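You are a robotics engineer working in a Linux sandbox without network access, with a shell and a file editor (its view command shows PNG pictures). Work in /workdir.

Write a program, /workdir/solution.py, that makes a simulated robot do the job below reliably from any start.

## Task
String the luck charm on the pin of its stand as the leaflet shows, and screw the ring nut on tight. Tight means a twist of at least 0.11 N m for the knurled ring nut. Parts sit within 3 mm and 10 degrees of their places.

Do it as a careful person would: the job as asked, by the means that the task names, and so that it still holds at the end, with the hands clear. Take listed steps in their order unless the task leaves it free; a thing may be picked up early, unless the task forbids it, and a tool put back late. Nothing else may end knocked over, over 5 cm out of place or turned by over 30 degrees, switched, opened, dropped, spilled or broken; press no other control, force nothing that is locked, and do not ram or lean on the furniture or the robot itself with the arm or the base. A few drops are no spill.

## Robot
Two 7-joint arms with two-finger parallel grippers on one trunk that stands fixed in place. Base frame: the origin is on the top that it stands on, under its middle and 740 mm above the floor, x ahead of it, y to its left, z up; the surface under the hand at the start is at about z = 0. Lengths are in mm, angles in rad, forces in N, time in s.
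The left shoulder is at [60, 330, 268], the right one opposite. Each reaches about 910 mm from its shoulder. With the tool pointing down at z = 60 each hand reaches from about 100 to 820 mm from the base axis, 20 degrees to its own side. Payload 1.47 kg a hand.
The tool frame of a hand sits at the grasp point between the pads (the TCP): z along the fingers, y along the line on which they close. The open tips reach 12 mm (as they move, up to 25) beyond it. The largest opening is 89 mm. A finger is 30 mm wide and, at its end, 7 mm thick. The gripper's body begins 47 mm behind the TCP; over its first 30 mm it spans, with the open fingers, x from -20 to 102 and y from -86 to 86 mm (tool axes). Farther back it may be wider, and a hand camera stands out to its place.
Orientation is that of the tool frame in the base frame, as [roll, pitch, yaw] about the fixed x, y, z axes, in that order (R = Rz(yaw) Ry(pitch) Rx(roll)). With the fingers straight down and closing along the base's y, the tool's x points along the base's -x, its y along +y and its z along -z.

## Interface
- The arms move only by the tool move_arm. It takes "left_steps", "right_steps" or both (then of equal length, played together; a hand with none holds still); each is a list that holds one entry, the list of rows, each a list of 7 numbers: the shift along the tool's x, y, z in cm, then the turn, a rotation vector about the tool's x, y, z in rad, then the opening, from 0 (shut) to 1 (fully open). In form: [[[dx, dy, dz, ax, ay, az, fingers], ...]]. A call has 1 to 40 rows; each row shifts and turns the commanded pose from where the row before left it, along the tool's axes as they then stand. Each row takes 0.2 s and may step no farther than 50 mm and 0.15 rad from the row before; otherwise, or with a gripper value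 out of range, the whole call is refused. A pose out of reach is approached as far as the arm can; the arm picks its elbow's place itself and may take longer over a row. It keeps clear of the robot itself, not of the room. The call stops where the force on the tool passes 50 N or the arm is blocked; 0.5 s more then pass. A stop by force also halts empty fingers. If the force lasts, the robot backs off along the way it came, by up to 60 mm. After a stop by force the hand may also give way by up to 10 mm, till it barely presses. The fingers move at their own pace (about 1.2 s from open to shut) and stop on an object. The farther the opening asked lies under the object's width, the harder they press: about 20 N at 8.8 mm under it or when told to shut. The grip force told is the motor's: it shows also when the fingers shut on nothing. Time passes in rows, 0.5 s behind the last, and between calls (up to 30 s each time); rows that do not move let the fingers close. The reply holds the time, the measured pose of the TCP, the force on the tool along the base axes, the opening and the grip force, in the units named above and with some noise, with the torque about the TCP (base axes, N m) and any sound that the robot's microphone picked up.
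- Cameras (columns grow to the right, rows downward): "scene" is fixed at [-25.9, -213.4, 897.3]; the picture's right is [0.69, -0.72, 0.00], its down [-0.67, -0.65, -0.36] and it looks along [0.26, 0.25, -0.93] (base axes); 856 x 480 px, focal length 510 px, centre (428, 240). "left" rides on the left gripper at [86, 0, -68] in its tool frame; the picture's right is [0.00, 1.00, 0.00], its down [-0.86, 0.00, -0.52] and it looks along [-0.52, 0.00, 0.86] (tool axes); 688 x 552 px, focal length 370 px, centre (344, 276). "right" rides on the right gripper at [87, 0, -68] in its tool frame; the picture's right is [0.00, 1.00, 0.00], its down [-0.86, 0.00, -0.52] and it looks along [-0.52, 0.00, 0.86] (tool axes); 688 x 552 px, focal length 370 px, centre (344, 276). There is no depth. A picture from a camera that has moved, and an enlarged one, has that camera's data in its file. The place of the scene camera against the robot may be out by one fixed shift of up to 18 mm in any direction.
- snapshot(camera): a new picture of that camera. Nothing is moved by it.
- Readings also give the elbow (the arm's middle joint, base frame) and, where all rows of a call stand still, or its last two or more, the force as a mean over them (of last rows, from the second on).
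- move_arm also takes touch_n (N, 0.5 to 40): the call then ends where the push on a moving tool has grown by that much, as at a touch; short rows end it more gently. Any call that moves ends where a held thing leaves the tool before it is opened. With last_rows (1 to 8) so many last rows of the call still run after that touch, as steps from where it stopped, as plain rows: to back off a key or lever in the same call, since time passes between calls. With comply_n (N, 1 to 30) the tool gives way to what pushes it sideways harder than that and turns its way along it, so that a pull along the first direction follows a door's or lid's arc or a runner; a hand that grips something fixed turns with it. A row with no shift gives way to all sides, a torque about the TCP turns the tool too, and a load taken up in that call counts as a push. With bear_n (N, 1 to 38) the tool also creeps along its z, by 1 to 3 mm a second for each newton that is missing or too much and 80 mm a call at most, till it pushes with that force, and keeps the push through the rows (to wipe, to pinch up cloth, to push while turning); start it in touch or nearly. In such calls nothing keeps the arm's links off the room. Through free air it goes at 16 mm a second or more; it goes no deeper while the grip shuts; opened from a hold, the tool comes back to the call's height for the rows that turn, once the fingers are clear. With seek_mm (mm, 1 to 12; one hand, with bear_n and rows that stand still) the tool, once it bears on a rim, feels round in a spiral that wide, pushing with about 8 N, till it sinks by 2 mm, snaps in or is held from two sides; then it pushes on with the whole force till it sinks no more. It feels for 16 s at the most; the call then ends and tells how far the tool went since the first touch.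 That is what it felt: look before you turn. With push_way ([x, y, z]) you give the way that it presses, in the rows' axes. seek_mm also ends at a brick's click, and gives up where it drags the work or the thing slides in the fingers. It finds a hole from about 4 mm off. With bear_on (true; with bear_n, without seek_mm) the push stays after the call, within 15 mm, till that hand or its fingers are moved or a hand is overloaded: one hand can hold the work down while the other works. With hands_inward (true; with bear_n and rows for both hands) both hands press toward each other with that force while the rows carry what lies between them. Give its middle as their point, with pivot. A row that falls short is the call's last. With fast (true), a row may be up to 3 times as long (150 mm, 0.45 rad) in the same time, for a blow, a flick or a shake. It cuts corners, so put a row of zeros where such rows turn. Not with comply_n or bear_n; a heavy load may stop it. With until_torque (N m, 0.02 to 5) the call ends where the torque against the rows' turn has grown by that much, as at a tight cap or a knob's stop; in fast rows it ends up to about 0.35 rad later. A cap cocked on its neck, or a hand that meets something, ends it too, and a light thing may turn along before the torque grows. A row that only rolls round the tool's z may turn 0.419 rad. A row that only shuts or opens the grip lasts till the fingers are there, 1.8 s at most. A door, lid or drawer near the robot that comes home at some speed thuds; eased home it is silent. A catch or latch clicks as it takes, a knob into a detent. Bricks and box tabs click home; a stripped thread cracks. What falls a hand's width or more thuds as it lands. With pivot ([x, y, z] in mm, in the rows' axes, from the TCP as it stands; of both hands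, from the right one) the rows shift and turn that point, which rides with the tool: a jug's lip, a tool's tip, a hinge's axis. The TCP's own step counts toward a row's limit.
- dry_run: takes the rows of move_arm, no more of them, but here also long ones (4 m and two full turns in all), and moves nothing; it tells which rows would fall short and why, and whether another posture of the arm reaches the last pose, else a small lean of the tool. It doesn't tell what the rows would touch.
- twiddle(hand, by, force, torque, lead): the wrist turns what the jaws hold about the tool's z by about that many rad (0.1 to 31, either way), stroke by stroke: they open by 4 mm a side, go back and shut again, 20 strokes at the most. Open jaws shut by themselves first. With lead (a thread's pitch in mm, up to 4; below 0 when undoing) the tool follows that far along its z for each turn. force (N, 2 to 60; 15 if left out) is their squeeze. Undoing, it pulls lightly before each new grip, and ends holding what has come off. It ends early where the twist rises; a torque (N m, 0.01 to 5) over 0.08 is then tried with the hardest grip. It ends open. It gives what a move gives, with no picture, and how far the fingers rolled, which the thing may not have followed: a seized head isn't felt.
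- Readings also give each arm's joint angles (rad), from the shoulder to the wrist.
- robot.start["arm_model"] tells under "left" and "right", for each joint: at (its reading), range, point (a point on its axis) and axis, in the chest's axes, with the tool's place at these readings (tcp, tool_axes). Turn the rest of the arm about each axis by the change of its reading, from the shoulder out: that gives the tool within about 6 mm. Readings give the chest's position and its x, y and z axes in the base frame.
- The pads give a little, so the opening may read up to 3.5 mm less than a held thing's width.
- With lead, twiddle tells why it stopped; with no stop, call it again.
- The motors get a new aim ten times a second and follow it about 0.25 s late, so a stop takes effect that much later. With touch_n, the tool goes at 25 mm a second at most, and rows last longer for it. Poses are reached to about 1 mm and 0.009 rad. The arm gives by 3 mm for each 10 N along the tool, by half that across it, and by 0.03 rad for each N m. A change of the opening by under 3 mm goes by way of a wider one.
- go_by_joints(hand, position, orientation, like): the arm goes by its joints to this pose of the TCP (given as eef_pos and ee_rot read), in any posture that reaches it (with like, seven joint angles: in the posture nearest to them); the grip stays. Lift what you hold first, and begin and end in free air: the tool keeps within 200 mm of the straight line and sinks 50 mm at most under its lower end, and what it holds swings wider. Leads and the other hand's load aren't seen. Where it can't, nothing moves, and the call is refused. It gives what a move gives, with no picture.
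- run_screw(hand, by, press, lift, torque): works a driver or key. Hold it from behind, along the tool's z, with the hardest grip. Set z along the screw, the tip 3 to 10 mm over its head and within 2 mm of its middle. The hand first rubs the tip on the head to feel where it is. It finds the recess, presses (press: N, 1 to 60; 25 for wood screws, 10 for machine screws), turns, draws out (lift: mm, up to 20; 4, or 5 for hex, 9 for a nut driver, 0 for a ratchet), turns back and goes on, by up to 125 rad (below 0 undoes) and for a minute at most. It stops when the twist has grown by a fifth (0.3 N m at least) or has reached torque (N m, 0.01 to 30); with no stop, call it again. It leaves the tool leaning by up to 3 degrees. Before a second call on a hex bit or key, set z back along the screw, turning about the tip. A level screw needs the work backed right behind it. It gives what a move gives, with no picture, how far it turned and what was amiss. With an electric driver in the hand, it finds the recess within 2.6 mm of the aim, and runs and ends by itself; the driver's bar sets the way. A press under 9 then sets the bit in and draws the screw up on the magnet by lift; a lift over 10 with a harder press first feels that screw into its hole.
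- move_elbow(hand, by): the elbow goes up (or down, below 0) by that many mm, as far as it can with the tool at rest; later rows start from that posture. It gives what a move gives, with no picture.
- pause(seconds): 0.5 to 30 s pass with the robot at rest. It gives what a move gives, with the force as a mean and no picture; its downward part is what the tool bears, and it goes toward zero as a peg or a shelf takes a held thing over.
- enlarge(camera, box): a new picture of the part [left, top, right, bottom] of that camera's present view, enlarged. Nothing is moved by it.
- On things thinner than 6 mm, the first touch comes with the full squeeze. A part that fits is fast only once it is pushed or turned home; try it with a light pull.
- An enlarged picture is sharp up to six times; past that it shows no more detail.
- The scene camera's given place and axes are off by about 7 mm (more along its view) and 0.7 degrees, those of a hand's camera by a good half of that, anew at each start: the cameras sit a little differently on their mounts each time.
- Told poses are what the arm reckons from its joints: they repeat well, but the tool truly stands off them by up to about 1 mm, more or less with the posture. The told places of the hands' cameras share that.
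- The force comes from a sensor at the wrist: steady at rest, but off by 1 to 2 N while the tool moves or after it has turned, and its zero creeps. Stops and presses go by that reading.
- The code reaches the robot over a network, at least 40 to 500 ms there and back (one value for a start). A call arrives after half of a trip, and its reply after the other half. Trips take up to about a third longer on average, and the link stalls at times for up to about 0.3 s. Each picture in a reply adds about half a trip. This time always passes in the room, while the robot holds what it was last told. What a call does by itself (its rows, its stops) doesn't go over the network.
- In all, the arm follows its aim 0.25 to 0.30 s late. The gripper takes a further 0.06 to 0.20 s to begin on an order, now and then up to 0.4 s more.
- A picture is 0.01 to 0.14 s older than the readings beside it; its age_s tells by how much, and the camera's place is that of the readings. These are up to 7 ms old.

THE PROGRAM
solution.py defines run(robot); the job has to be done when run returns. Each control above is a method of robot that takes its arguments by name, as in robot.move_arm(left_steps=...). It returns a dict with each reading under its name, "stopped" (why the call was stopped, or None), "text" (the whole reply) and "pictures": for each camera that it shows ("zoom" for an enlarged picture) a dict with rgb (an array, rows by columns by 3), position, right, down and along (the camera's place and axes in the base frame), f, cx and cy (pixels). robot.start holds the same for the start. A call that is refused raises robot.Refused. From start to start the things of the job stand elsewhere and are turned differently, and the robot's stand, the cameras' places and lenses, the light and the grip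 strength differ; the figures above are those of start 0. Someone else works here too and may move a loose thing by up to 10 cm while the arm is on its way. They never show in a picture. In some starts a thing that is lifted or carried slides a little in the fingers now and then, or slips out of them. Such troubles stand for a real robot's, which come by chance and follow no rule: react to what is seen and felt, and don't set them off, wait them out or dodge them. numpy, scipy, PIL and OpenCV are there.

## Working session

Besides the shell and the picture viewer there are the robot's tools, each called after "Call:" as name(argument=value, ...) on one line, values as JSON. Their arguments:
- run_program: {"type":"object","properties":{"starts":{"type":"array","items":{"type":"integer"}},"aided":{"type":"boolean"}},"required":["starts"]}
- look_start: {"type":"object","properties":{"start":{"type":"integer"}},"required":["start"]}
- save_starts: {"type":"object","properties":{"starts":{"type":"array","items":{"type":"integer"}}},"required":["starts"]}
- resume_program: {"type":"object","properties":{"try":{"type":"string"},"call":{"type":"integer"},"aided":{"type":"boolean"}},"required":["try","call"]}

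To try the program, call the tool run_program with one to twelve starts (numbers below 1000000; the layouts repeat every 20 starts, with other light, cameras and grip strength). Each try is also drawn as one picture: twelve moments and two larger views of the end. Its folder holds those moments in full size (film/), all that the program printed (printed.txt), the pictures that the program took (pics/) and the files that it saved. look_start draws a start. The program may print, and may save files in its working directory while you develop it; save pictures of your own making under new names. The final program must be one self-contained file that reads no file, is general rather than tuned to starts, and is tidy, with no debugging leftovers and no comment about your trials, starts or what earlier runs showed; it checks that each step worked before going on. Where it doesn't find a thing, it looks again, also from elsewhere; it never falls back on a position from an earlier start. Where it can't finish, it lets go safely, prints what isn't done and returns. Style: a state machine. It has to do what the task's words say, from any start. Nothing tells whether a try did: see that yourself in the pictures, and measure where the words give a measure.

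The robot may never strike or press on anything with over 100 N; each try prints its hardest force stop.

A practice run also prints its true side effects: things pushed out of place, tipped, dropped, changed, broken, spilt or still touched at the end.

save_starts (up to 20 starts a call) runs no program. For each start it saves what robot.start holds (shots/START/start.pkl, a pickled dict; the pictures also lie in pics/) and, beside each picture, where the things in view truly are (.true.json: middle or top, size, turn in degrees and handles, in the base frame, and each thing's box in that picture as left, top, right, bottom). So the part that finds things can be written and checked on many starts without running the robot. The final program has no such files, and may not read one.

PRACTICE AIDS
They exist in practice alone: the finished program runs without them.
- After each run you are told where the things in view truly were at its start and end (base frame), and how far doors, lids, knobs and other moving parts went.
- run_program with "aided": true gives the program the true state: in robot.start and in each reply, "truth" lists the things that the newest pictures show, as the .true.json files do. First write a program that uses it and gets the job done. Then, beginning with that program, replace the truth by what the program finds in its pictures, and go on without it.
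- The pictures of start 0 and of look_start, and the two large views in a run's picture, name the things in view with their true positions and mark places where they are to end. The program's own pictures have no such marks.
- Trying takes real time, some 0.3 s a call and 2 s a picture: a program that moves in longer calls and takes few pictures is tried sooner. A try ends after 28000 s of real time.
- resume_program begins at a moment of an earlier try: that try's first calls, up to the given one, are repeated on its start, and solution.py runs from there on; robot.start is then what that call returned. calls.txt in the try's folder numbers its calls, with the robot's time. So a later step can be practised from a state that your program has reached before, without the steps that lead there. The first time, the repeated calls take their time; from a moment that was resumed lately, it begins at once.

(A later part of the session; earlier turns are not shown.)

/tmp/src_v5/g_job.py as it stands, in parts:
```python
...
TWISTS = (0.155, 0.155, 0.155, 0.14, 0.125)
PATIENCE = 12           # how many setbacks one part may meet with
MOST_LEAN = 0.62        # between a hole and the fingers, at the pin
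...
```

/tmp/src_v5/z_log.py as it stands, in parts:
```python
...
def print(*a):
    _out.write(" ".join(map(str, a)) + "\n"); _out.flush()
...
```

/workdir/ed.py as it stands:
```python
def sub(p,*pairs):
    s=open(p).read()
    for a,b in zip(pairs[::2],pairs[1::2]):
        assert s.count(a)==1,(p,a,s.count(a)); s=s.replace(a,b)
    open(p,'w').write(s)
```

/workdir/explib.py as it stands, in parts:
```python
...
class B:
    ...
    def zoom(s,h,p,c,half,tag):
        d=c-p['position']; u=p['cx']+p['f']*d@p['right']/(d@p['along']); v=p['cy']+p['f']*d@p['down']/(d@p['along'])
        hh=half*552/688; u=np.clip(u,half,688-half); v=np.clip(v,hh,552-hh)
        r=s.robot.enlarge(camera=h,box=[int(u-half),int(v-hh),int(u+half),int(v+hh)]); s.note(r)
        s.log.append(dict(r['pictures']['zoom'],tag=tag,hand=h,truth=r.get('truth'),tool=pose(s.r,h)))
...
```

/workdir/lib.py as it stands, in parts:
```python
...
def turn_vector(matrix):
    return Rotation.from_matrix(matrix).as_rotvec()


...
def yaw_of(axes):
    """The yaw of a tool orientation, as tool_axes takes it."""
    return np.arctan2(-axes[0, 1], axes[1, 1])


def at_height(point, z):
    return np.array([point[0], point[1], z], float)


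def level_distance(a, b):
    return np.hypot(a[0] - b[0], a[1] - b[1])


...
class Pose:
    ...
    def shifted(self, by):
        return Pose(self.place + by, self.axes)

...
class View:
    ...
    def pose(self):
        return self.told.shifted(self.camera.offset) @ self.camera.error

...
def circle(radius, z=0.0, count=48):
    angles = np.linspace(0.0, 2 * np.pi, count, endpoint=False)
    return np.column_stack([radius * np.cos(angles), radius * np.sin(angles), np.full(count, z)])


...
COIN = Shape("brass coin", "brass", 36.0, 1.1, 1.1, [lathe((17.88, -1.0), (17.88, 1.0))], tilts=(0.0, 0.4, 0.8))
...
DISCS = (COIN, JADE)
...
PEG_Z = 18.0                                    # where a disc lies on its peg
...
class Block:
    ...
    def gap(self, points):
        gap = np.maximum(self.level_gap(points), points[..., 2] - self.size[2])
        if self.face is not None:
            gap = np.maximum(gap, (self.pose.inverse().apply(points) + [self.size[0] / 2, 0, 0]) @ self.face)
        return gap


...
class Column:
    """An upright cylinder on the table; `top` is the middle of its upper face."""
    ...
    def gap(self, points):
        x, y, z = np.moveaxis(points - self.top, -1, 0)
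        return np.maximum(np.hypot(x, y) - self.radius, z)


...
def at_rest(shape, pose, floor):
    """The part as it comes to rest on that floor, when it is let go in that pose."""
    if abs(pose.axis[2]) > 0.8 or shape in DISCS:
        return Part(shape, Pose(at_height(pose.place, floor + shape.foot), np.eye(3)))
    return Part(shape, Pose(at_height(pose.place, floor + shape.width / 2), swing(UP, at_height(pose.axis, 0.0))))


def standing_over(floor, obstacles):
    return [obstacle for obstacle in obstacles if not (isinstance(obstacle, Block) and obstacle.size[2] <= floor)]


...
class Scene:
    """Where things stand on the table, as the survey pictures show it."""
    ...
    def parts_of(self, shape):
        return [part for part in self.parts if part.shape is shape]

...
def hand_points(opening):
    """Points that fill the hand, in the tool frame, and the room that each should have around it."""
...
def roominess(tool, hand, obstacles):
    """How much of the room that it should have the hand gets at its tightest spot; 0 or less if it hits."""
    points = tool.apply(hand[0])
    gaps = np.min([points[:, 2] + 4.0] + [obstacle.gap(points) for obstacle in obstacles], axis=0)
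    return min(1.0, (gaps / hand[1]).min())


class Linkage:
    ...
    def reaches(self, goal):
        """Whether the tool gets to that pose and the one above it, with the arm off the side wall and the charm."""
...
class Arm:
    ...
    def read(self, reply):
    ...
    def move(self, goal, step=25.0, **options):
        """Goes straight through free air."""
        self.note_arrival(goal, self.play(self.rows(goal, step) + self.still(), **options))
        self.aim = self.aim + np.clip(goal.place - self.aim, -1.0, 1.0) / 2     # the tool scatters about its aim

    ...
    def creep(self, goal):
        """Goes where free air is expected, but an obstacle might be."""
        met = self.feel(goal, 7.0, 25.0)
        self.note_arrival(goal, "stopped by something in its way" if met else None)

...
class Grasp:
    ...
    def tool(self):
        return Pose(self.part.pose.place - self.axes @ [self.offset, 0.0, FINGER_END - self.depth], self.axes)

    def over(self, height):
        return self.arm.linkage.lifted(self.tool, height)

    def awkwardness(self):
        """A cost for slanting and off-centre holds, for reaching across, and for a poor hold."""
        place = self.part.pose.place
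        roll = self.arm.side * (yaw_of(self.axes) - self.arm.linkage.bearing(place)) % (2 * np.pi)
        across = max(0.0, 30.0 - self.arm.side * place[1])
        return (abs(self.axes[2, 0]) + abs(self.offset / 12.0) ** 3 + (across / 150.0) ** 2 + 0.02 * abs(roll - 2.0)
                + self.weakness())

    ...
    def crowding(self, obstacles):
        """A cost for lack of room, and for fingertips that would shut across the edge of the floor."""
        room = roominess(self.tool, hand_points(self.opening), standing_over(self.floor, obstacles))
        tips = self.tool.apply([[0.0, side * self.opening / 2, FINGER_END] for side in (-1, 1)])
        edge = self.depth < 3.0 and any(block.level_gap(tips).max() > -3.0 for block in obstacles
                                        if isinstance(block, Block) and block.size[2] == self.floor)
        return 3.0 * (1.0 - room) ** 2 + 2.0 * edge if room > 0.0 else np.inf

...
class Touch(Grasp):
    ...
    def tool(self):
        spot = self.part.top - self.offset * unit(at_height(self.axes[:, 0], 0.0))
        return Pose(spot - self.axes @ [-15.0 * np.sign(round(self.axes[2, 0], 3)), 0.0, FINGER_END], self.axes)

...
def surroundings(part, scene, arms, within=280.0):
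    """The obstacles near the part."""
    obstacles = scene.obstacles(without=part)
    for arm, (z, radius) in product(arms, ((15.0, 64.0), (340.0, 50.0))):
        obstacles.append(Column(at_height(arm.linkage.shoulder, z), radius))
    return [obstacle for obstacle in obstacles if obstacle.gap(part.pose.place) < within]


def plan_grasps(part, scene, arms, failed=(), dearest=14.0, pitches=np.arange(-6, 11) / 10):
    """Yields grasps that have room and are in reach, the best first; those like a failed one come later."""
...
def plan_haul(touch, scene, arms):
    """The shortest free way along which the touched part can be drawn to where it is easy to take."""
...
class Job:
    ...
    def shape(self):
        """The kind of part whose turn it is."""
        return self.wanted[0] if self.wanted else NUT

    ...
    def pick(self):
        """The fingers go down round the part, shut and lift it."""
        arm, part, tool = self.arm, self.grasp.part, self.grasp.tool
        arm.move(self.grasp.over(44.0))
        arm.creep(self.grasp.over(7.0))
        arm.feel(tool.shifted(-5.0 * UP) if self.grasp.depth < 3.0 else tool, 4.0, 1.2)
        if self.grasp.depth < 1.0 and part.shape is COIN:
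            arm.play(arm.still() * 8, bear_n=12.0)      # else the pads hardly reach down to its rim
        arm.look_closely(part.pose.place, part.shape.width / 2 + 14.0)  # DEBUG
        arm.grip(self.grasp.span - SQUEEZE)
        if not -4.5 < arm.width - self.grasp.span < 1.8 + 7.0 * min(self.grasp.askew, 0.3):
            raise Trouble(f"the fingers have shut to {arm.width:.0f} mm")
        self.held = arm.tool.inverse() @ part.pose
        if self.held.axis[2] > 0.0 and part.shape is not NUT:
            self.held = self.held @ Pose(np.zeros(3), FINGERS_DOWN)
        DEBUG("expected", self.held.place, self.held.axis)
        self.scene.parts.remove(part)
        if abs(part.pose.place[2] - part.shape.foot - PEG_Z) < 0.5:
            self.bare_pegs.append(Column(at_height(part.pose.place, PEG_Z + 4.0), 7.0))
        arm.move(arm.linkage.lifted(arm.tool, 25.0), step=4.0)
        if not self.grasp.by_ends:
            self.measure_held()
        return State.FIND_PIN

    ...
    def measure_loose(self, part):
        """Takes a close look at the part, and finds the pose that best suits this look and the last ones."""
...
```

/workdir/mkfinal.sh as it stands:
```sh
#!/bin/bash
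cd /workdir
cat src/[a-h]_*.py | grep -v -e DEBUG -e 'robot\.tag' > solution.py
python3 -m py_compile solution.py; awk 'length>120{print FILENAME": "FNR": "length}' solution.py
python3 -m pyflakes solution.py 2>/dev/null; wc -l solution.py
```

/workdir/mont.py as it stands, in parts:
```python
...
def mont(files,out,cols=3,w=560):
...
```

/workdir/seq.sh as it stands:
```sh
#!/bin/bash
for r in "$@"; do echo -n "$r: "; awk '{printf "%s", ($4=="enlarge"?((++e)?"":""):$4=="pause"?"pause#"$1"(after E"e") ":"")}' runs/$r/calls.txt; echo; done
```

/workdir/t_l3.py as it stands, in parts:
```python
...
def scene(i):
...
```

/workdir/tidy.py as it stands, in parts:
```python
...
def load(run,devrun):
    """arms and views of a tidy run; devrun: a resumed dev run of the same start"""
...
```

View /workdir/v/m.png

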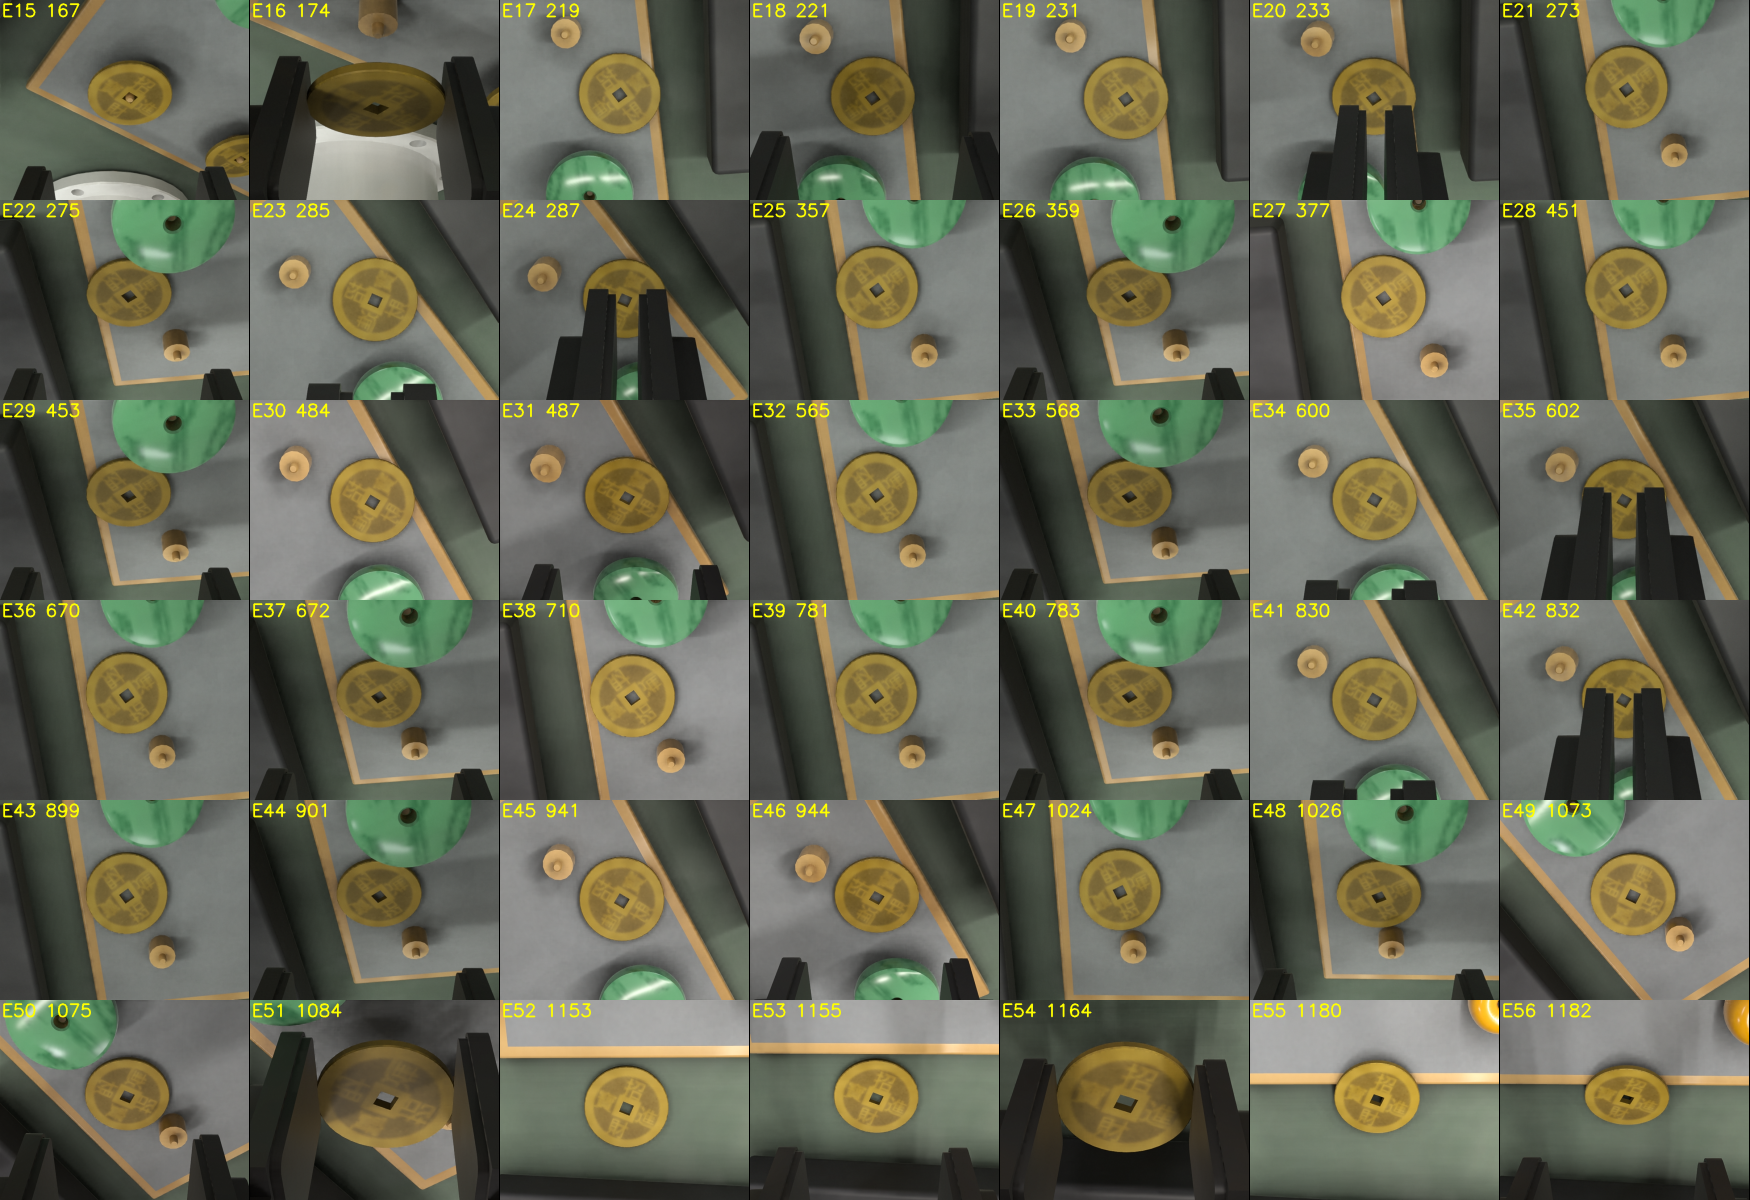

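```bash
cd /workdir && grep -n "MOUNT_PLAY" src/*.py && grep -n "bare_pegs" src/[a-g]*.py && diff -r /tmp/src_v5 src; grep -n "fell short\|falls short\|short" runs/044_start20007/calls.txt | head; sed -n '370,385p;703,716p' runs/044_start20007/calls.txt | cut -c1-220
```

```text
src/b_camera.py:4:MOUNT_PLAY = (14.0, 14.0, 26.0, 0.028, 0.028, 0.028)    # the most that a camera may sit off: shift and turn
src/b_camera.py:74:        if np.sum(abs(misses(x)) < 0.5) < 80 or np.any(abs(x) > MOUNT_PLAY):
src/d_scene.py:107:    def __init__(self, views, shapes, bare_pegs):
src/d_scene.py:109:        self.bare_pegs = bare_pegs
src/d_scene.py:231:        return [*self.barriers(), *self.platforms, *self.bare_pegs, self.charm,
src/g_job.py:48:        self.bare_pegs = []
src/g_job.py:113:                self.scene = Scene(views, self.wanted + (AMBER, ONYX), self.bare_pegs)
src/g_job.py:166:            self.bare_pegs.append(Column(at_height(part.pose.place, PEG_Z + 4.0), 7.0))
diff -r /tmp/src_v5/b_camera.py src/b_camera.py
3a4
> MOUNT_PLAY = (14.0, 14.0, 26.0, 0.028, 0.028, 0.028)    # the most that a camera may sit off: shift and turn
68,71c69,74
<         x = np.zeros(6)
<         for pixels in (4.0, 1.0, 0.4):
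<             x = least_squares(misses, x, loss="cauchy", f_scale=pixels, x_scale=[1.0] * 3 + [0.003] * 3).x
<         if np.sum(abs(misses(x)) < 0.5) < 80 or np.linalg.norm(x[:3]) > 30.0:
---
>         def refine(x, pixels):
>             return least_squares(misses, x, loss="cauchy", f_scale=pixels, x_scale=[1.0] * 3 + [0.003] * 3)
> 
>         fits = [refine(refine(np.zeros(6), pixels).x, 0.4) for pixels in (4.0, 2.0, 1.0, 0.4)]
>         x = min(fits, key=lambda found: found.cost).x       # false matches can lead a single fit astray
>         if np.sum(abs(misses(x)) < 0.5) < 80 or np.any(abs(x) > MOUNT_PLAY):
diff -r /tmp/src_v5/x_lift.py src/x_lift.py
3,5c3
<     robot.start.setdefault("pictures", {})
<     for name in ("left", "right"):
<         robot.start["pictures"][name] = robot.snapshot(camera=name)["pictures"][name]
---
>     robot.start = dict(robot.start, pictures={h: robot.snapshot(camera=h)['pictures'][h] for h in ('left', 'right')})
7,10c5,12
<     arm.opening = COIN.width - SQUEEZE
<     arm.move(arm.tool.shifted(7.0 * UP), step=3.0)
<     arm.move(arm.linkage.lifted(arm.tool, 25.0), step=4.0)
<     arm.rise()
---
>     arm.opening = arm.width
>     def look():
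>         arm.look_closely(arm.tool.apply([0, 0, 20.0]), 30.0)
>         for t in robot.T['large brass coin']:
>             print({k: v for k, v in t.items() if k in ('centre', 'tilt')}, arm.tool.inverse().apply(t['centre']), arm.tool.place, arm.tool.axis, arm.force)
>     look()
>     arm.grip(COIN.width - SQUEEZE)
>     look()
370 675.8 s snapshot
371 688.4 s go_by_joints
372 694.8 s go_by_joints
373 694.9 s snapshot
374 697.4 s go_by_joints
375 697.5 s snapshot
376 700.6 s go_by_joints
377 700.8 s snapshot
378 702.1 s go_by_joints
379 702.3 s snapshot
380 704.5 s go_by_joints
381 705.8 s go_by_joints
382 705.9 s snapshot
383 708.8 s go_by_joints
384 708.9 s snapshot
385 710.8 s go_by_joints
703 1258.5 s go_by_joints
704 1259.8 s go_by_joints
705 1260.0 s snapshot
706 1262.7 s go_by_joints
707 1262.8 s snapshot
708 1275.6 s go_by_joints
709 1275.7 s dry_run
710 1279.7 s go_by_joints
711 1279.9 s dry_run
712 1281.3 s move_arm
713 1284.2 s move_arm
714 1284.3 s enlarge
715 1290.0 s move_arm
716 1290.1 s enlarge
```

```bash
cd /workdir && cat > /tmp/e2.py <<'EOF'
import sys; sys.path.insert(0,'/workdir')
from ed import sub
sub('src/g_job.py','''        if abs(part.pose.place[2] - part.shape.foot - PEG_Z) < 0.5:
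            self.bare_pegs.append(Column(at_height(part.pose.place, PEG_Z + 4.0), 7.0))
        arm.move(arm.linkage.lifted''','''        arm.move(arm.linkage.lifted''')
sub('src/g_job.py','''        arm.move(self.grasp.over(44.0))
        arm.creep(self.grasp.over(7.0))
''','''        if abs(part.pose.place[2] - part.shape.foot - PEG_Z) < 0.5:
            self.pegs.append(Column(at_height(part.pose.place, PEG_Z + 4.0), 7.0))
        arm.move(self.grasp.over(44.0))
        arm.creep(self.grasp.over(7.0))
''')
EOF
python3 /tmp/e2.py && sed -i 's/bare_pegs/pegs/g' src/*.py && sed -i 's/^        self.pegs = \[\]$/        self.pegs = []              # those that discs have been reached for on/' src/g_job.py && sed -i 's/# those that discs have been reached for on/# those that may have lost their discs/' src/g_job.py && grep -n "pegs" src/[a-g]*.py && ./mk.sh && cat > t_20007.py <<'EOF'
import tidy,lib,numpy as np,itertools,time
from lib import *
np.set_printoptions(precision=2,suppress=True)
job,view,survey=tidy.load('044_start20007','045_start5022')
D=lib.DEBUG; lib.DEBUG=lambda *a:None
s0=lib.Scene(survey(0),job.wanted+(lib.AMBER,lib.ONYX),[])
for p in s0.parts: print(p.shape.name,p.pose.place)
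job.finished=1
s=job.scene=lib.Scene(survey(174,47),job.wanted+(lib.AMBER,lib.ONYX),[])
print()
for p in s.parts: print(p.shape.name,p.pose.place)
for b in s.platforms: print(b.pose.place,np.degrees(turn_vector(b.pose.axes)[2]))
for p in s0.parts:
    if p.shape in DISCS and all(level_distance(p.pose.place,q.pose.place)>10 for q in s.parts): s.pegs.append(Column(at_height(p.pose.place,22),7.)); print('peg',p.pose.place)
EOF
python3 t_20007.py
```

```text
src/d_scene.py:107:    def __init__(self, views, shapes, pegs):
src/d_scene.py:109:        self.pegs = pegs
src/d_scene.py:231:        return [*self.barriers(), *self.platforms, *self.pegs, self.charm,
src/g_job.py:48:        self.pegs = []              # those that may have lost their discs
src/g_job.py:113:                self.scene = Scene(views, self.wanted + (AMBER, ONYX), self.pegs)
src/g_job.py:152:            self.pegs.append(Column(at_height(part.pose.place, PEG_Z + 4.0), 7.0))
jade disc [ 256.  -326.    22.5]
jade disc [ 256.  -250.    22.5]
brass coin [ 188.  -326.    19.1]
brass coin [ 188.  -250.    19.1]
lacquer bead [338.  164.   13.1]
rosewood bead [ 76. -16.   9.]
amber bead [240.  36.  18.]
porcelain bead [318.   250.     8.45]
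ring nut [ 276. -402.   16.]
onyx bead [170.  164.   16.5]

jade disc [ 256.  -326.    22.5]
jade disc [ 256.  -250.    22.5]
brass coin [ 188.  -326.    19.1]
brass coin [ 218.  -228.    19.1]
lacquer bead [338.  166.   13.1]
amber bead [238.  36.  18.]
porcelain bead [318.   250.     8.45]
ring nut [ 274. -404.   16.]
onyx bead [170.  164.   16.5]
[ 189.21 -125.23    0.  ] -93.00000000000001
[202.  98.   0.] 0.0
[ 220. -316.    0.] 0.0
peg [ 188.  -250.    19.1]
```

```bash
cd /workdir && cat >> t_20007.py <<'EOF'
for a in job.arms: a.linkage.scene=s; a.can_go=lambda *p:True
part=min(s.parts_of(COIN),key=lambda p:abs(p.pose.place[1]+228))
for n in (219,221):
    v=view(n,'right'); job.arm.look_closely=lambda *a:v
    job.measure_loose(part); print('->',part.pose.place,part.pose.axis)
around=surroundings(part,s,job.arms)
for g in itertools.islice(plan_grasps(part,s,job.arms),25):
    print(type(g).__name__,g.arm.name,round(np.degrees(yaw_of(g.axes))),round(np.arcsin(g.axes[2,0]),2),g.offset,g.floor,round(g.depth,1),round(g.awkwardness(),2),round(g.crowding(around),2),end=' ')
    if isinstance(g,Touch):
        t=time.time()
        try: print(plan_haul(g,s,job.arms),end='')
        except Trouble: print('none',round(time.time()-t),end='')
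    print()
EOF
timeout 550 python3 t_20007.py | tail -28
```

```text
peg [ 188.  -250.    19.1]
-> [ 217.17 -229.82    9.83] [0.04 0.02 1.  ]
-> [ 217.35 -230.38    9.11] [0.01 0.   1.  ]
Touch right -8 0.2 0 9.112837677601988 -4.9 4.22 0.0 none 0
Touch right 172 -0.2 0 9.112837677601988 -4.9 4.24 0.0 none 0
Touch right -38 0.3 0 9.112837677601988 -6.5 4.31 0.0 none 0
Touch right -30 0.3 0 9.112837677601988 -6.5 4.31 0.0 none 0
Touch right -22 0.3 0 9.112837677601988 -6.5 4.32 0.0 none 0
Touch right -15 0.3 0 9.112837677601988 -6.5 4.32 0.0 none 0
Touch right -8 0.3 0 9.112837677601988 -6.5 4.32 0.0 none 0
Touch right 172 -0.3 0 9.112837677601988 -6.5 4.33 0.0 none 0
Touch right 165 -0.3 0 9.112837677601988 -6.5 4.33 0.0 none 0
Touch right 158 -0.3 0 9.112837677601988 -6.5 4.34 0.0 none 0
Touch right 150 -0.3 0 9.112837677601988 -6.5 4.34 0.0 none 0
Touch right 142 -0.3 0 9.112837677601988 -6.5 4.34 0.0 none 0
Touch right -38 0.4 0 9.112837677601988 -8.3 4.41 0.0 none 0
Touch right -30 0.4 0 9.112837677601988 -8.3 4.41 0.0 none 0
Touch right -22 0.4 0 9.112837677601988 -8.3 4.41 0.0 none 0
Touch right -15 0.4 0 9.112837677601988 -8.3 4.41 0.0 none 0
Touch right -8 0.4 0 9.112837677601988 -8.3 4.42 0.0 none 0
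Touch right -135 -0.2 -7 9.112837677601988 -6.3 4.42 0.0 none 1
Touch right -142 -0.2 -7 9.112837677601988 -6.3 4.42 0.0 none 0
Touch right -150 -0.2 -7 9.112837677601988 -6.3 4.42 0.0 none 0
Touch right -158 -0.2 -7 9.112837677601988 -6.3 4.42 0.0 none 0
Touch right 180 -0.2 -7 9.112837677601988 -6.3 4.43 0.0 none 0
Touch right 142 -0.4 0 9.112837677601988 -8.3 4.44 0.0 none 0
Touch right 135 -0.4 0 9.112837677601988 -8.3 4.44 0.0 none 0
Touch right 128 -0.4 0 9.112837677601988 -8.3 4.44 0.0 none 0
```

```bash
cd /workdir && python3 - <<'EOF'
src=open('t_20007.py').read().split("for g in itertools")[0]
open('t_20007b.py','w').write(src+'''
print('grasps here:')
for g in itertools.islice((g for g in plan_grasps(part,s,job.arms) if type(g) is Grasp),6):
    print(type(g).__name__,g.arm.name,round(np.degrees(yaw_of(g.axes))),round(np.arcsin(g.axes[2,0]),2),g.offset,g.floor,round(g.depth,1),round(g.awkwardness(),2),round(g.crowding(around),2))
touch=next(plan_grasps(part,s,job.arms)); scene=s; arms=job.arms
arm, part, hand = touch.arm, touch.part, hand_points(touch.opening)
start, radius = part.pose.place, part.shape.width / 2
around = standing_over(scene.floor(start, 0.0), surroundings(part, scene, arms, 400.0))
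gaps = np.minimum([obstacle.gap(start) - 1.0 for obstacle in around], radius)
for distance, direction in product(range(15, 181, 15), circle(1.0, count=24)):
    ways = np.outer(np.linspace(5.0, distance, distance // 7), direction)
    floor = scene.floor(start + ways[-1], radius)
    goal, end = at_rest(part.shape, part.pose.shifted(ways[-1]), floor), touch.tool.shifted(ways[-1])
    c=[floor == scene.floor(goal.pose.place, -radius) and floor < start[2], all(obstacle.gap(start + ways).min() >= gap for obstacle, gap in zip(around, gaps)), all(roominess(touch.tool.shifted(way), hand, around) > 0.0 for way in ways)]
    if c[0] and c[1]:
        g=next((g for g in plan_grasps(goal, scene, arms, dearest=3.9, pitches=[0.0])),None)
        g2=next((g for g in plan_grasps(goal, scene, arms, dearest=3.9)),None)
        ar=surroundings(goal,s,arms)
        print(distance,ways[-1],c,g and (g.arm.name,round(g.awkwardness(),2),round(g.crowding(ar),2)),g2 and (g2.arm.name,round(g2.awkwardness(),2),round(g2.crowding(ar),2)),arm.linkage.reaches(end))
''')
EOF
timeout 550 python3 t_20007b.py | tail -n +25
```

```text
-> [ 217.17 -229.82    9.83] [0.04 0.02 1.  ]
-> [ 217.35 -230.38    9.11] [0.01 0.   1.  ]
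grasps here:
Grasp left -8 0.0 0 8.0 -0.7 4.38 2.21
Grasp left -15 0.0 4 8.0 -0.7 4.5 2.1
Grasp left 172 0.0 0 8.0 -0.7 4.41 2.21
Grasp left 165 0.0 -4 8.0 -0.7 4.53 2.1
Grasp left 7 0.0 -4 8.0 -0.7 4.49 2.14
Grasp left -173 0.0 4 8.0 -0.7 4.53 2.14
15 [ -3.88 -14.49   0.  ] [np.True_, True, False] None None False
15 [ -0. -15.   0.] [np.True_, True, False] None None False
30 [ -0. -30.   0.] [np.True_, True, False] None None False
45 [ -0. -45.   0.] [np.True_, True, False] None None False
60 [ -0. -60.   0.] [np.True_, True, False] None None False
90 [-86.93  23.29   0.  ] [np.True_, True, True] None None False
```

```bash
cd /workdir && ./seq.sh 044_start20007; awk '$4=="pause"{n++} n==3' runs/044_start20007/calls.txt | tail -32 | awk '{printf "%s %s %s; ",$1,$2,$4}'; ls runs/044_start20007/pics | grep png | sort -n | awk -F_ '$1>=372 && $1<=384' | tr '\n' ' '; python3 - <<'EOF'
import glob,json,numpy as np
for n in range(355,384):
    for f in glob.glob(f'/workdir/runs/044_start20007/pics/{n}_*.json'):
        d=json.load(open(f)); print(f.split('/')[-1],np.round(d['position']),np.round(d['right'],2))
EOF
```

```text
044_start20007: pause#155(after E16) pause#203(after E20) pause#253(after E24) pause#336(after E27) pause#445(after E31) pause#547(after E35) pause#647(after E38) pause#762(after E42) pause#874(after E46) pause#1005(after E51) 
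304 551.8 snapshot; 305 553.2 go_by_joints; 306 554.5 go_by_joints; 307 554.7 snapshot; 308 557.4 go_by_joints; 309 557.5 snapshot; 310 574.7 go_by_joints; 311 574.8 dry_run; 312 578.9 go_by_joints; 313 579.0 dry_run; 314 580.5 move_arm; 315 583.3 move_arm; 316 583.4 enlarge; 317 589.2 move_arm; 318 589.3 enlarge; 319 590.0 dry_run; 320 592.8 move_arm; 321 606.2 go_by_joints; 322 608.1 move_arm; 323 608.2 dry_run; 324 609.8 go_by_joints; 325 611.1 go_by_joints; 326 612.3 go_by_joints; 327 613.6 go_by_joints; 328 615.2 go_by_joints; 329 615.5 dry_run; 330 619.8 go_by_joints; 331 619.9 dry_run; 332 621.4 move_arm; 333 624.4 move_arm; 334 624.5 enlarge; 335 627.1 move_arm; 377_zoom.png 357_zoom.json [ 319. -242.  246.] [-0.13 -0.99 -0.  ]
359_zoom.json [ 320. -242.  137.] [-0.13 -0.99 -0.  ]
377_zoom.json [ 302. -242.  262.] [-0.13 -0.99 -0.  ]
```

```bash
cd /workdir && sed -i 's/^PATIENCE = 12 /PATIENCE = 20 /' src/g_job.py && ./mk.sh && ./mkfinal.sh && cp solution.py /tmp/final_v6.py && rm -rf /tmp/src_v6 && cp -r src /tmp/src_v6 && diff /tmp/final_v5.py solution.py; df -h /workdir | tail -1
```

```text
1663 solution.py
110a111
> MOUNT_PLAY = (14.0, 14.0, 26.0, 0.028, 0.028, 0.028)    # the most that a camera may sit off: shift and turn
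175,178c176,181
<         x = np.zeros(6)
<         for pixels in (4.0, 1.0, 0.4):
<             x = least_squares(misses, x, loss="cauchy", f_scale=pixels, x_scale=[1.0] * 3 + [0.003] * 3).x
<         if np.sum(abs(misses(x)) < 0.5) < 80 or np.linalg.norm(x[:3]) > 30.0:
---
>         def refine(x, pixels):
>             return least_squares(misses, x, loss="cauchy", f_scale=pixels, x_scale=[1.0] * 3 + [0.003] * 3)
> 
>         fits = [refine(refine(np.zeros(6), pixels).x, 0.4) for pixels in (4.0, 2.0, 1.0, 0.4)]
>         x = min(fits, key=lambda found: found.cost).x       # false matches can lead a single fit astray
>         if np.sum(abs(misses(x)) < 0.5) < 80 or np.any(abs(x) > MOUNT_PLAY):
597c600
<     def __init__(self, views, shapes, bare_pegs):
---
>     def __init__(self, views, shapes, pegs):
599c602
<         self.bare_pegs = bare_pegs
---
>         self.pegs = pegs
719c722
<         return [*self.barriers(), *self.platforms, *self.bare_pegs, self.charm,
---
>         return [*self.barriers(), *self.platforms, *self.pegs, self.charm,
1205c1208
< PATIENCE = 12           # how many setbacks one part may meet with
---
> PATIENCE = 20           # how many setbacks one part may meet with
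1235c1238
<         self.bare_pegs = []
---
>         self.pegs = []              # those that may have lost their discs
1298c1301
<                 self.scene = Scene(views, self.wanted + (AMBER, ONYX), self.bare_pegs)
---
>                 self.scene = Scene(views, self.wanted + (AMBER, ONYX), self.pegs)
1334a1338,1339
>         if abs(part.pose.place[2] - part.shape.foot - PEG_Z) < 0.5:
>             self.pegs.append(Column(at_height(part.pose.place, PEG_Z + 4.0), 7.0))
1347,1348d1351
<         if abs(part.pose.place[2] - part.shape.foot - PEG_Z) < 0.5:
<             self.bare_pegs.append(Column(at_height(part.pose.place, PEG_Z + 4.0), 7.0))
/dev/vda        252G   19G   64G  23% /
```

Call:
run_program(starts=[5022,401,402,403,404,405,406,407])

```text
start 5022: the program ran to its end; ended at 675 s after 357 calls; force stops 0; side effects: none; picture: runs/046_start5022/film.png
truly, at the start (base frame, mm): stringing stand middle [283.0, 37.0, 106.0], turned -74.0 degrees; rosewood bead middle [371.0, 311.0, 17.0], turned -154.0 degrees; large brass coin middle [335.0, -100.0, 19.0], turned -90.0 degrees; jade disc middle [405.0, -100.0, 23.0], turned -90.0 degrees; lacquer bead middle [382.0, 264.0, 21.0], turned -97.0 degrees; jade disc middle [405.0, -175.0, 23.0], turned -90.0 degrees; large brass coin middle [335.0, -175.0, 19.0], turned -90.0 degrees; porcelain bead middle [358.0, 218.0, 17.0], turned -173.0 degrees; knurled ring nut middle [451.0, -316.0, 19.0], turned 81.0 degrees; luck charm leaflet middle [565.0, 109.0, 133.0], turned -87.0 degrees; amber bead middle [398.0, 188.0, 18.0], turned -81.0 degrees; coin board middle [370.0, -165.0, 11.0], turned -90.0 degrees; bead board middle [353.0, 247.0, 4.0], turned -81.0 degrees;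 onyx bead middle [308.0, 306.0, 17.0], turned -81.0 degrees
truly, at the end (base frame, mm): stringing stand middle [283.0, 37.0, 106.0], turned -74.0 degrees; rosewood bead middle [283.0, 38.0, 127.0], turned 167.0 degrees; jade disc middle [283.0, 37.0, 143.0], turned -74.0 degrees; lacquer bead middle [282.0, 37.0, 160.0], turned -131.0 degrees; jade disc middle [282.0, 37.0, 178.0], turned -65.0 degrees; large brass coin middle [283.0, 38.0, 184.0], turned -49.0 degrees; porcelain bead middle [283.0, 37.0, 193.0], turned 151.0 degrees; knurled ring nut middle [283.0, 37.0, 221.0], turned 102.0 degrees; onyx bead middle [308.0, 306.0, 17.0], turned -81.0 degrees; bamboo washing basket middle [150.0, 800.0, 38.0], turned -90.0 degrees; bead board middle [353.0, 247.0, 4.0], turned -81.0 degrees; coin board middle [370.0, -165.0, 11.0], turned -90.0 degrees
The luck charm is strung, and the ring nut is tight.

start 401: the program ran to its end; ended at 688 s after 354 calls; force stops 0; side effects: none; picture: runs/046_start401/film.png
truly, at the start (base frame, mm): stringing stand middle [210.0, -61.0, 106.0], turned -95.0 degrees; rosewood bead middle [332.0, -105.0, 9.0], turned 29.0 degrees; large brass coin middle [235.0, -200.0, 19.0], turned -90.0 degrees; jade disc middle [305.0, -200.0, 23.0], turned -90.0 degrees; lacquer bead middle [264.0, 266.0, 13.0], turned -35.0 degrees; jade disc middle [305.0, -275.0, 23.0], turned -90.0 degrees; large brass coin middle [235.0, -275.0, 19.0], turned -90.0 degrees; porcelain bead middle [272.0, 121.0, 17.0], turned -115.0 degrees; knurled ring nut middle [162.0, -214.0, 19.0], turned -85.0 degrees; luck charm leaflet middle [473.0, -69.0, 133.0], turned -91.0 degrees; amber bead middle [307.0, 82.0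, 18.0], turned -89.0 degrees; bead board middle [270.0, 146.0, 4.0], turned -89.0 degrees; coin board middle [270.0, -265.0, 11.0], turned -90.0 degrees; onyx bead middle [234.0, 210.0, 17.0], turned -89.0 degrees
truly, at the end (base frame, mm): stringing stand middle [210.0, -61.0, 106.0], turned -95.0 degrees; jade disc middle [210.0, -60.0, 143.0], turned -39.0 degrees; lacquer bead middle [210.0, -61.0, 160.0], turned -106.0 degrees; jade disc middle [210.0, -61.0, 178.0], turned -49.0 degrees; large brass coin middle [210.0, -61.0, 184.0], turned -63.0 degrees; porcelain bead middle [210.0, -60.0, 193.0], turned -158.0 degrees; knurled ring nut middle [210.0, -61.0, 221.0], turned -91.0 degrees; red t-shirt middle [149.0, 707.0, 43.0], its own corners (two of the hem, then the upper outer ends) [[68.0, 719.0, 7.0], [157.0, 734.0, 6.0], [168.0, 607.0, 6.0], [95.0, 783.0, 7.0]], the middle of its top edge [237.0, 647.0, 7.0], 16% lying open; coin board middle [270.0, -265.0, 11.0], turned -90.0 degrees; bamboo washing basket middle [50.0, 700.0, 38.0], turned -90.0 degrees; onyx bead middle [234.0, 210.0, 17.0], turned -89.0 degrees
The luck charm is strung, and the ring nut is tight.

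start 402: the program ran to its end; ended at 711 s after 357 calls; force stops 0; side effects: none; picture: runs/046_start402/film.png
truly, at the start (base frame, mm): stringing stand middle [283.0, 37.0, 106.0], turned -74.0 degrees; rosewood bead middle [371.0, 311.0, 17.0], turned -154.0 degrees; large brass coin middle [335.0, -100.0, 19.0], turned -90.0 degrees; jade disc middle [405.0, -100.0, 23.0], turned -90.0 degrees; lacquer bead middle [382.0, 264.0, 21.0], turned -97.0 degrees; jade disc middle [405.0, -175.0, 23.0], turned -90.0 degrees; large brass coin middle [335.0, -175.0, 19.0], turned -90.0 degrees; porcelain bead middle [358.0, 218.0, 17.0], turned -173.0 degrees; knurled ring nut middle [451.0, -316.0, 19.0], turned 81.0 degrees; coin board middle [370.0, -165.0, 11.0], turned -90.0 degrees; luck charm leaflet middle [565.0, 109.0, 133.0], turned -87.0 degrees; amber bead middle [398.0, 188.0, 18.0], turned -81.0 degrees; bead board middle [353.0, 247.0, 4.0], turned -81.0 degrees; onyx bead middle [308.0, 306.0, 17.0], turned -81.0 degrees
truly, at the end (base frame, mm): stringing stand middle [283.0, 37.0, 106.0], turned -74.0 degrees; rosewood bead middle [283.0, 37.0, 127.0], turned 159.0 degrees; jade disc middle [283.0, 37.0, 143.0], turned -77.0 degrees; lacquer bead middle [283.0, 38.0, 160.0], turned -132.0 degrees; jade disc middle [283.0, 37.0, 178.0], turned -65.0 degrees; large brass coin middle [284.0, 37.0, 184.0], turned -49.0 degrees; porcelain bead middle [283.0, 38.0, 193.0], turned 159.0 degrees; knurled ring nut middle [283.0, 37.0, 221.0], turned 104.0 degrees; onyx bead middle [308.0, 306.0, 17.0], turned -81.0 degrees; bamboo washing basket middle [150.0, 800.0, 38.0], turned -90.0 degrees; bead board middle [353.0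, 247.0, 4.0], turned -81.0 degrees; coin board middle [370.0, -165.0, 11.0], turned -90.0 degrees
The luck charm is strung, and the ring nut is tight.

start 403: the program ran to its end; ended at 691 s after 364 calls; force stops 0; side effects: none; picture: runs/046_start403/film.png
truly, at the start (base frame, mm): stringing stand middle [184.0, 38.0, 106.0], turned 80.0 degrees; rosewood bead middle [270.0, 262.0, 17.0], turned -88.0 degrees; large brass coin middle [235.0, -100.0, 19.0], turned -90.0 degrees; jade disc middle [305.0, -100.0, 23.0], turned -90.0 degrees; lacquer bead middle [335.0, 95.0, 13.0], turned -131.0 degrees; jade disc middle [305.0, -175.0, 23.0], turned -90.0 degrees; large brass coin middle [235.0, -175.0, 19.0], turned -90.0 degrees; porcelain bead middle [367.0, 340.0, 9.0], turned 147.0 degrees; knurled ring nut middle [165.0, -121.0, 19.0], turned 29.0 degrees; luck charm leaflet middle [480.0, 35.0, 133.0], turned -90.0 degrees; amber bead middle [292.0, 181.0, 18.0], turned -91.0 degrees; coin board middle [270.0, -165.0, 11.0], turned -90.0 degrees; bead board middle [258.0, 247.0, 4.0], turned -91.0 degrees; onyx bead middle [224.0, 312.0, 17.0], turned -91.0 degrees
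truly, at the end (base frame, mm): stringing stand middle [184.0, 38.0, 106.0], turned 80.0 degrees; rosewood bead middle [184.0, 38.0, 127.0], turned -161.0 degrees; jade disc middle [184.0, 38.0, 143.0], turned -65.0 degrees; lacquer bead middle [184.0, 38.0, 160.0], turned -156.0 degrees; jade disc middle [184.0, 39.0, 178.0], turned -40.0 degrees; large brass coin middle [184.0, 38.0, 184.0], turned -45.0 degrees; porcelain bead middle [184.0, 38.0, 193.0], turned 82.0 degrees; knurled ring nut middle [184.0, 38.0, 221.0], turned 39.0 degrees; onyx bead middle [224.0, 312.0, 17.0], turned -91.0 degrees; bead board middle [258.0, 247.0, 4.0], turned -91.0 degrees; coin board middle [270.0, -165.0, 11.0], turned -90.0 degrees
The luck charm is strung, and the ring nut is tight.

start 404: the program ran to its end; ended at 657 s after 357 calls; force stops 0; side effects: none; picture: runs/046_start404/film.png
truly, at the start (base frame, mm): stringing stand middle [239.0, -16.0, 106.0], turned -96.0 degrees; rosewood bead middle [204.0, 208.0, 17.0], turned -104.0 degrees; large brass coin middle [235.0, -150.0, 19.0], turned -90.0 degrees; jade disc middle [305.0, -150.0, 23.0], turned -90.0 degrees; lacquer bead middle [297.0, 263.0, 21.0], turned -119.0 degrees; jade disc middle [305.0, -225.0, 23.0], turned -90.0 degrees; large brass coin middle [235.0, -225.0, 19.0], turned -90.0 degrees; porcelain bead middle [349.0, 75.0, 9.0], turned 36.0 degrees; knurled ring nut middle [353.0, -2.0, 19.0], turned -69.0 degrees; luck charm leaflet middle [480.0, -15.0, 133.0], turned -90.0 degrees; amber bead middle [301.0, 165.0, 18.0], turned -77.0 degrees; coin board middle [270.0, -215.0, 11.0], turned -90.0 degrees; bead board middle [253.0, 221.0, 4.0], turned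 -77.0 degrees; onyx bead middle [204.0, 277.0, 17.0], turned -77.0 degrees
truly, at the end (base frame, mm): stringing stand middle [239.0, -16.0, 106.0], turned -96.0 degrees; rosewood bead middle [239.0, -15.0, 127.0], turned -132.0 degrees; jade disc middle [240.0, -15.0, 143.0], turned -50.0 degrees; lacquer bead middle [240.0, -15.0, 160.0], turned -179.0 degrees; jade disc middle [239.0, -15.0, 178.0], turned -41.0 degrees; large brass coin middle [239.0, -16.0, 184.0], turned -55.0 degrees; porcelain bead middle [240.0, -16.0, 193.0], turned 35.0 degrees; knurled ring nut middle [239.0, -16.0, 221.0], turned -89.0 degrees; red t-shirt middle [149.0, 757.0, 43.0], its own corners (two of the hem, then the upper outer ends) [[68.0, 769.0, 7.0], [157.0, 784.0, 6.0], [168.0, 657.0, 6.0], [95.0, 833.0, 7.0]], the middle of its top edge [237.0, 697.0, 7.0], 16% lying open; onyx bead middle [204.0, 277.0, 17.0], turned -77.0 degrees; coin board middle [270.0, -215.0, 11.0], turned -90.0 degrees; bamboo washing basket middle [50.0, 750.0, 38.0], turned -90.0 degrees; bead board middle [253.0, 221.0, 4.0], turned -77.0 degrees
The luck charm is strung, and the ring nut is tight.

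start 405: the program ran to its end; ended at 725 s after 401 calls; force stops 0; side effects: none; picture: runs/046_start405/film.png
truly, at the start (base frame, mm): stringing stand middle [281.0, -116.0, 106.0], turned -84.0 degrees; rosewood bead middle [349.0, 73.0, 17.0], turned 74.0 degrees; large brass coin middle [285.0, -250.0, 19.0], turned -90.0 degrees; jade disc middle [355.0, -250.0, 23.0], turned -90.0 degrees; lacquer bead middle [338.0, 250.0, 13.0], turned 165.0 degrees; jade disc middle [355.0, -325.0, 23.0], turned -90.0 degrees; large brass coin middle [285.0, -325.0, 19.0], turned -90.0 degrees; porcelain bead middle [401.0, -135.0, 9.0], turned -41.0 degrees; knurled ring nut middle [293.0, -467.0, 19.0], turned 163.0 degrees; luck charm leaflet middle [530.0, -115.0, 133.0], turned -90.0 degrees; amber bead middle [337.0, 24.0, 18.0], turned -85.0 degrees; bead board middle [297.0, 86.0, 4.0], turned -85.0 degrees; onyx bead middle [257.0, 148.0, 17.0], turned -85.0 degrees; coin board middle [320.0, -315.0, 11.0], turned -90.0 degrees
truly, at the end (base frame, mm): stringing stand middle [281.0, -116.0, 106.0], turned -84.0 degrees; jade disc middle [280.0, -116.0, 143.0], turned -68.0 degrees; jade disc middle [281.0, -116.0, 178.0], turned -49.0 degrees; large brass coin middle [281.0, -116.0, 184.0], turned -57.0 degrees; porcelain bead middle [281.0, -116.0, 193.0], turned -22.0 degrees; knurled ring nut middle [281.0, -116.0, 221.0], turned 114.0 degrees; red t-shirt middle [199.0, 657.0, 43.0], its own corners (two of the hem, then the upper outer ends) [[118.0, 669.0, 7.0], [207.0, 684.0, 6.0], [218.0, 557.0, 6.0], [145.0, 733.0, 7.0]], the middle of its top edge [287.0, 597.0, 7.0], 16% lying open; bamboo washing basket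 middle [100.0, 650.0, 38.0], turned -90.0 degrees; coin board middle [320.0, -315.0, 11.0], turned -90.0 degrees; checked towel middle [-6.0, 650.0, 22.0], its own corners [[-98.0, 749.0, 31.0], [-98.0, 543.0, 34.0], [89.0, 556.0, 6.0], [100.0, 767.0, 6.0]], 36% lying open
Setback with the ring nut in FIND_PIN: the right arm was stopped in row 12 (right hand): the held thing left the tool; the commanded pose is now the measured one
The luck charm is strung, and the ring nut is tight.

start 406: the program ran to its end; ended at 701 s after 371 calls; force stops 0; side effects: none; picture: runs/046_start406/film.png
truly, at the start (base frame, mm): stringing stand middle [341.0, 40.0, 106.0], turned -91.0 degrees; rosewood bead middle [264.0, -95.0, 9.0], turned -38.0 degrees; large brass coin middle [335.0, -100.0, 19.0], turned -90.0 degrees; jade disc middle [405.0, -100.0, 23.0], turned -90.0 degrees; lacquer bead middle [241.0, 234.0, 13.0], turned -103.0 degrees; jade disc middle [405.0, -175.0, 23.0], turned -90.0 degrees; large brass coin middle [335.0, -175.0, 19.0], turned -90.0 degrees; porcelain bead middle [473.0, 326.0, 9.0], turned 143.0 degrees; knurled ring nut middle [456.0, -209.0, 21.0], turned -78.0 degrees; amber bead middle [405.0, 170.0, 18.0], turned -90.0 degrees; coin board middle [370.0, -165.0, 11.0], turned -90.0 degrees; luck charm leaflet middle [569.0, 39.0, 133.0], turned -92.0 degrees; bead board middle [370.0, 235.0, 4.0], turned -90.0 degrees; onyx bead middle [335.0, 300.0, 17.0], turned -90.0 degrees
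truly, at the end (base frame, mm): stringing stand middle [341.0, 40.0, 106.0], turned -91.0 degrees; jade disc middle [341.0, 40.0, 143.0], turned -71.0 degrees; lacquer bead middle [341.0, 40.0, 160.0], turned -105.0 degrees; jade disc middle [342.0, 40.0, 178.0], turned -71.0 degrees; large brass coin middle [342.0, 39.0, 184.0], turned -55.0 degrees; porcelain bead middle [342.0, 40.0, 193.0], turned 107.0 degrees; knurled ring nut middle [341.0, 40.0, 221.0], turned -67.0 degrees; onyx bead middle [335.0, 300.0, 17.0], turned -90.0 degrees; red t-shirt middle [249.0, 807.0, 43.0], its own corners (two of the hem, then the upper outer ends) [[168.0, 819.0, 7.0], [257.0, 834.0, 6.0], [268.0, 707.0, 6.0], [195.0, 883.0, 7.0]], the middle of its top edge [337.0, 747.0, 7.0], 16% lying open; bamboo washing basket middle [150.0, 800.0, 38.0], turned -90.0 degrees; bead board middle [370.0, 235.0, 4.0], turned -90.0 degrees; coin board middle [370.0, -165.0, 11.0], turned -90.0 degrees
The luck charm is strung, and the ring nut is tight.

start 407: the program ran to its end; ended at 914 s after 497 calls; force stops 0; side effects: none; picture: runs/046_start407/film.png
truly, at the start (base frame, mm): stringing stand middle [189.0, -124.0, 106.0], turned -93.0 degrees; large brass coin middle [185.0, -250.0, 19.0], turned -90.0 degrees; jade disc middle [255.0, -250.0, 23.0], turned -90.0 degrees; lacquer bead middle [337.0, 164.0, 13.0], turned 123.0 degrees; jade disc middle [255.0, -325.0, 23.0], turned -90.0 degrees; large brass coin middle [185.0, -325.0, 19.0], turned -90.0 degrees; knurled ring nut middle [272.0, -403.0, 27.0], turned 141.0 degrees; luck charm leaflet middle [419.0, -108.0, 133.0], turned -91.0 degrees; amber bead middle [238.0, 34.0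, 18.0], turned -90.0 degrees; bead board middle [203.0, 99.0, 4.0], turned -90.0 degrees; onyx bead middle [168.0, 164.0, 17.0], turned -90.0 degrees
truly, at the end (base frame, mm): stringing stand middle [189.0, -124.0, 106.0], turned -93.0 degrees; rosewood bead middle [189.0, -124.0, 127.0], turned -4.0 degrees; jade disc middle [190.0, -124.0, 143.0], turned -53.0 degrees; lacquer bead middle [190.0, -124.0, 160.0], turned 157.0 degrees; jade disc middle [190.0, -125.0, 178.0], turned -32.0 degrees; large brass coin middle [190.0, -124.0, 184.0], turned -59.0 degrees; porcelain bead middle [190.0, -124.0, 193.0], turned 56.0 degrees; knurled ring nut middle [189.0, -124.0, 221.0], turned -177.0 degrees; red t-shirt middle [99.0, 657.0, 43.0], its own corners (two of the hem, then the upper outer ends) [[18.0, 669.0, 7.0], [107.0, 684.0, 6.0], [118.0, 557.0, 6.0], [45.0, 733.0, 7.0]], the middle of its top edge [187.0, 597.0, 7.0], 16% lying open; coin board middle [220.0, -315.0, 11.0], turned -90.0 degrees; bamboo washing basket middle [0.0, 650.0, 38.0], turned -90.0 degrees
Setback with the rosewood bead in APPROACH: it is not where it was
The luck charm is strung, and the ring nut is tight.
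```

```bash
cd /workdir && ls runs/046_start405/film/ && cat > ends.py <<'EOF'
import sys,glob,cv2,mont
ims=[]
for r in sorted(glob.glob('runs/%s_*'%sys.argv[1])):
    F=sorted(glob.glob(r+'/pics/*zoom.png'),key=lambda f:int(f.split('/')[-1].split('_')[0]))
    im=cv2.imread(F[-1]); cv2.putText(im,r.split('start')[-1],(5,45),0,1.6,(0,255,255),3); ims.append(im)
mont.mont(ims,'v/m.png',4,330)
EOF
python3 ends.py 046
```

```text
00_0s.png
01_23s.png
02_68s.png
03_96s.png
04_124s.png
05_156s.png
06_208s.png
07_260s.png
08_323s.png
09_401s.png
10_530s.png
11_725s.png
```

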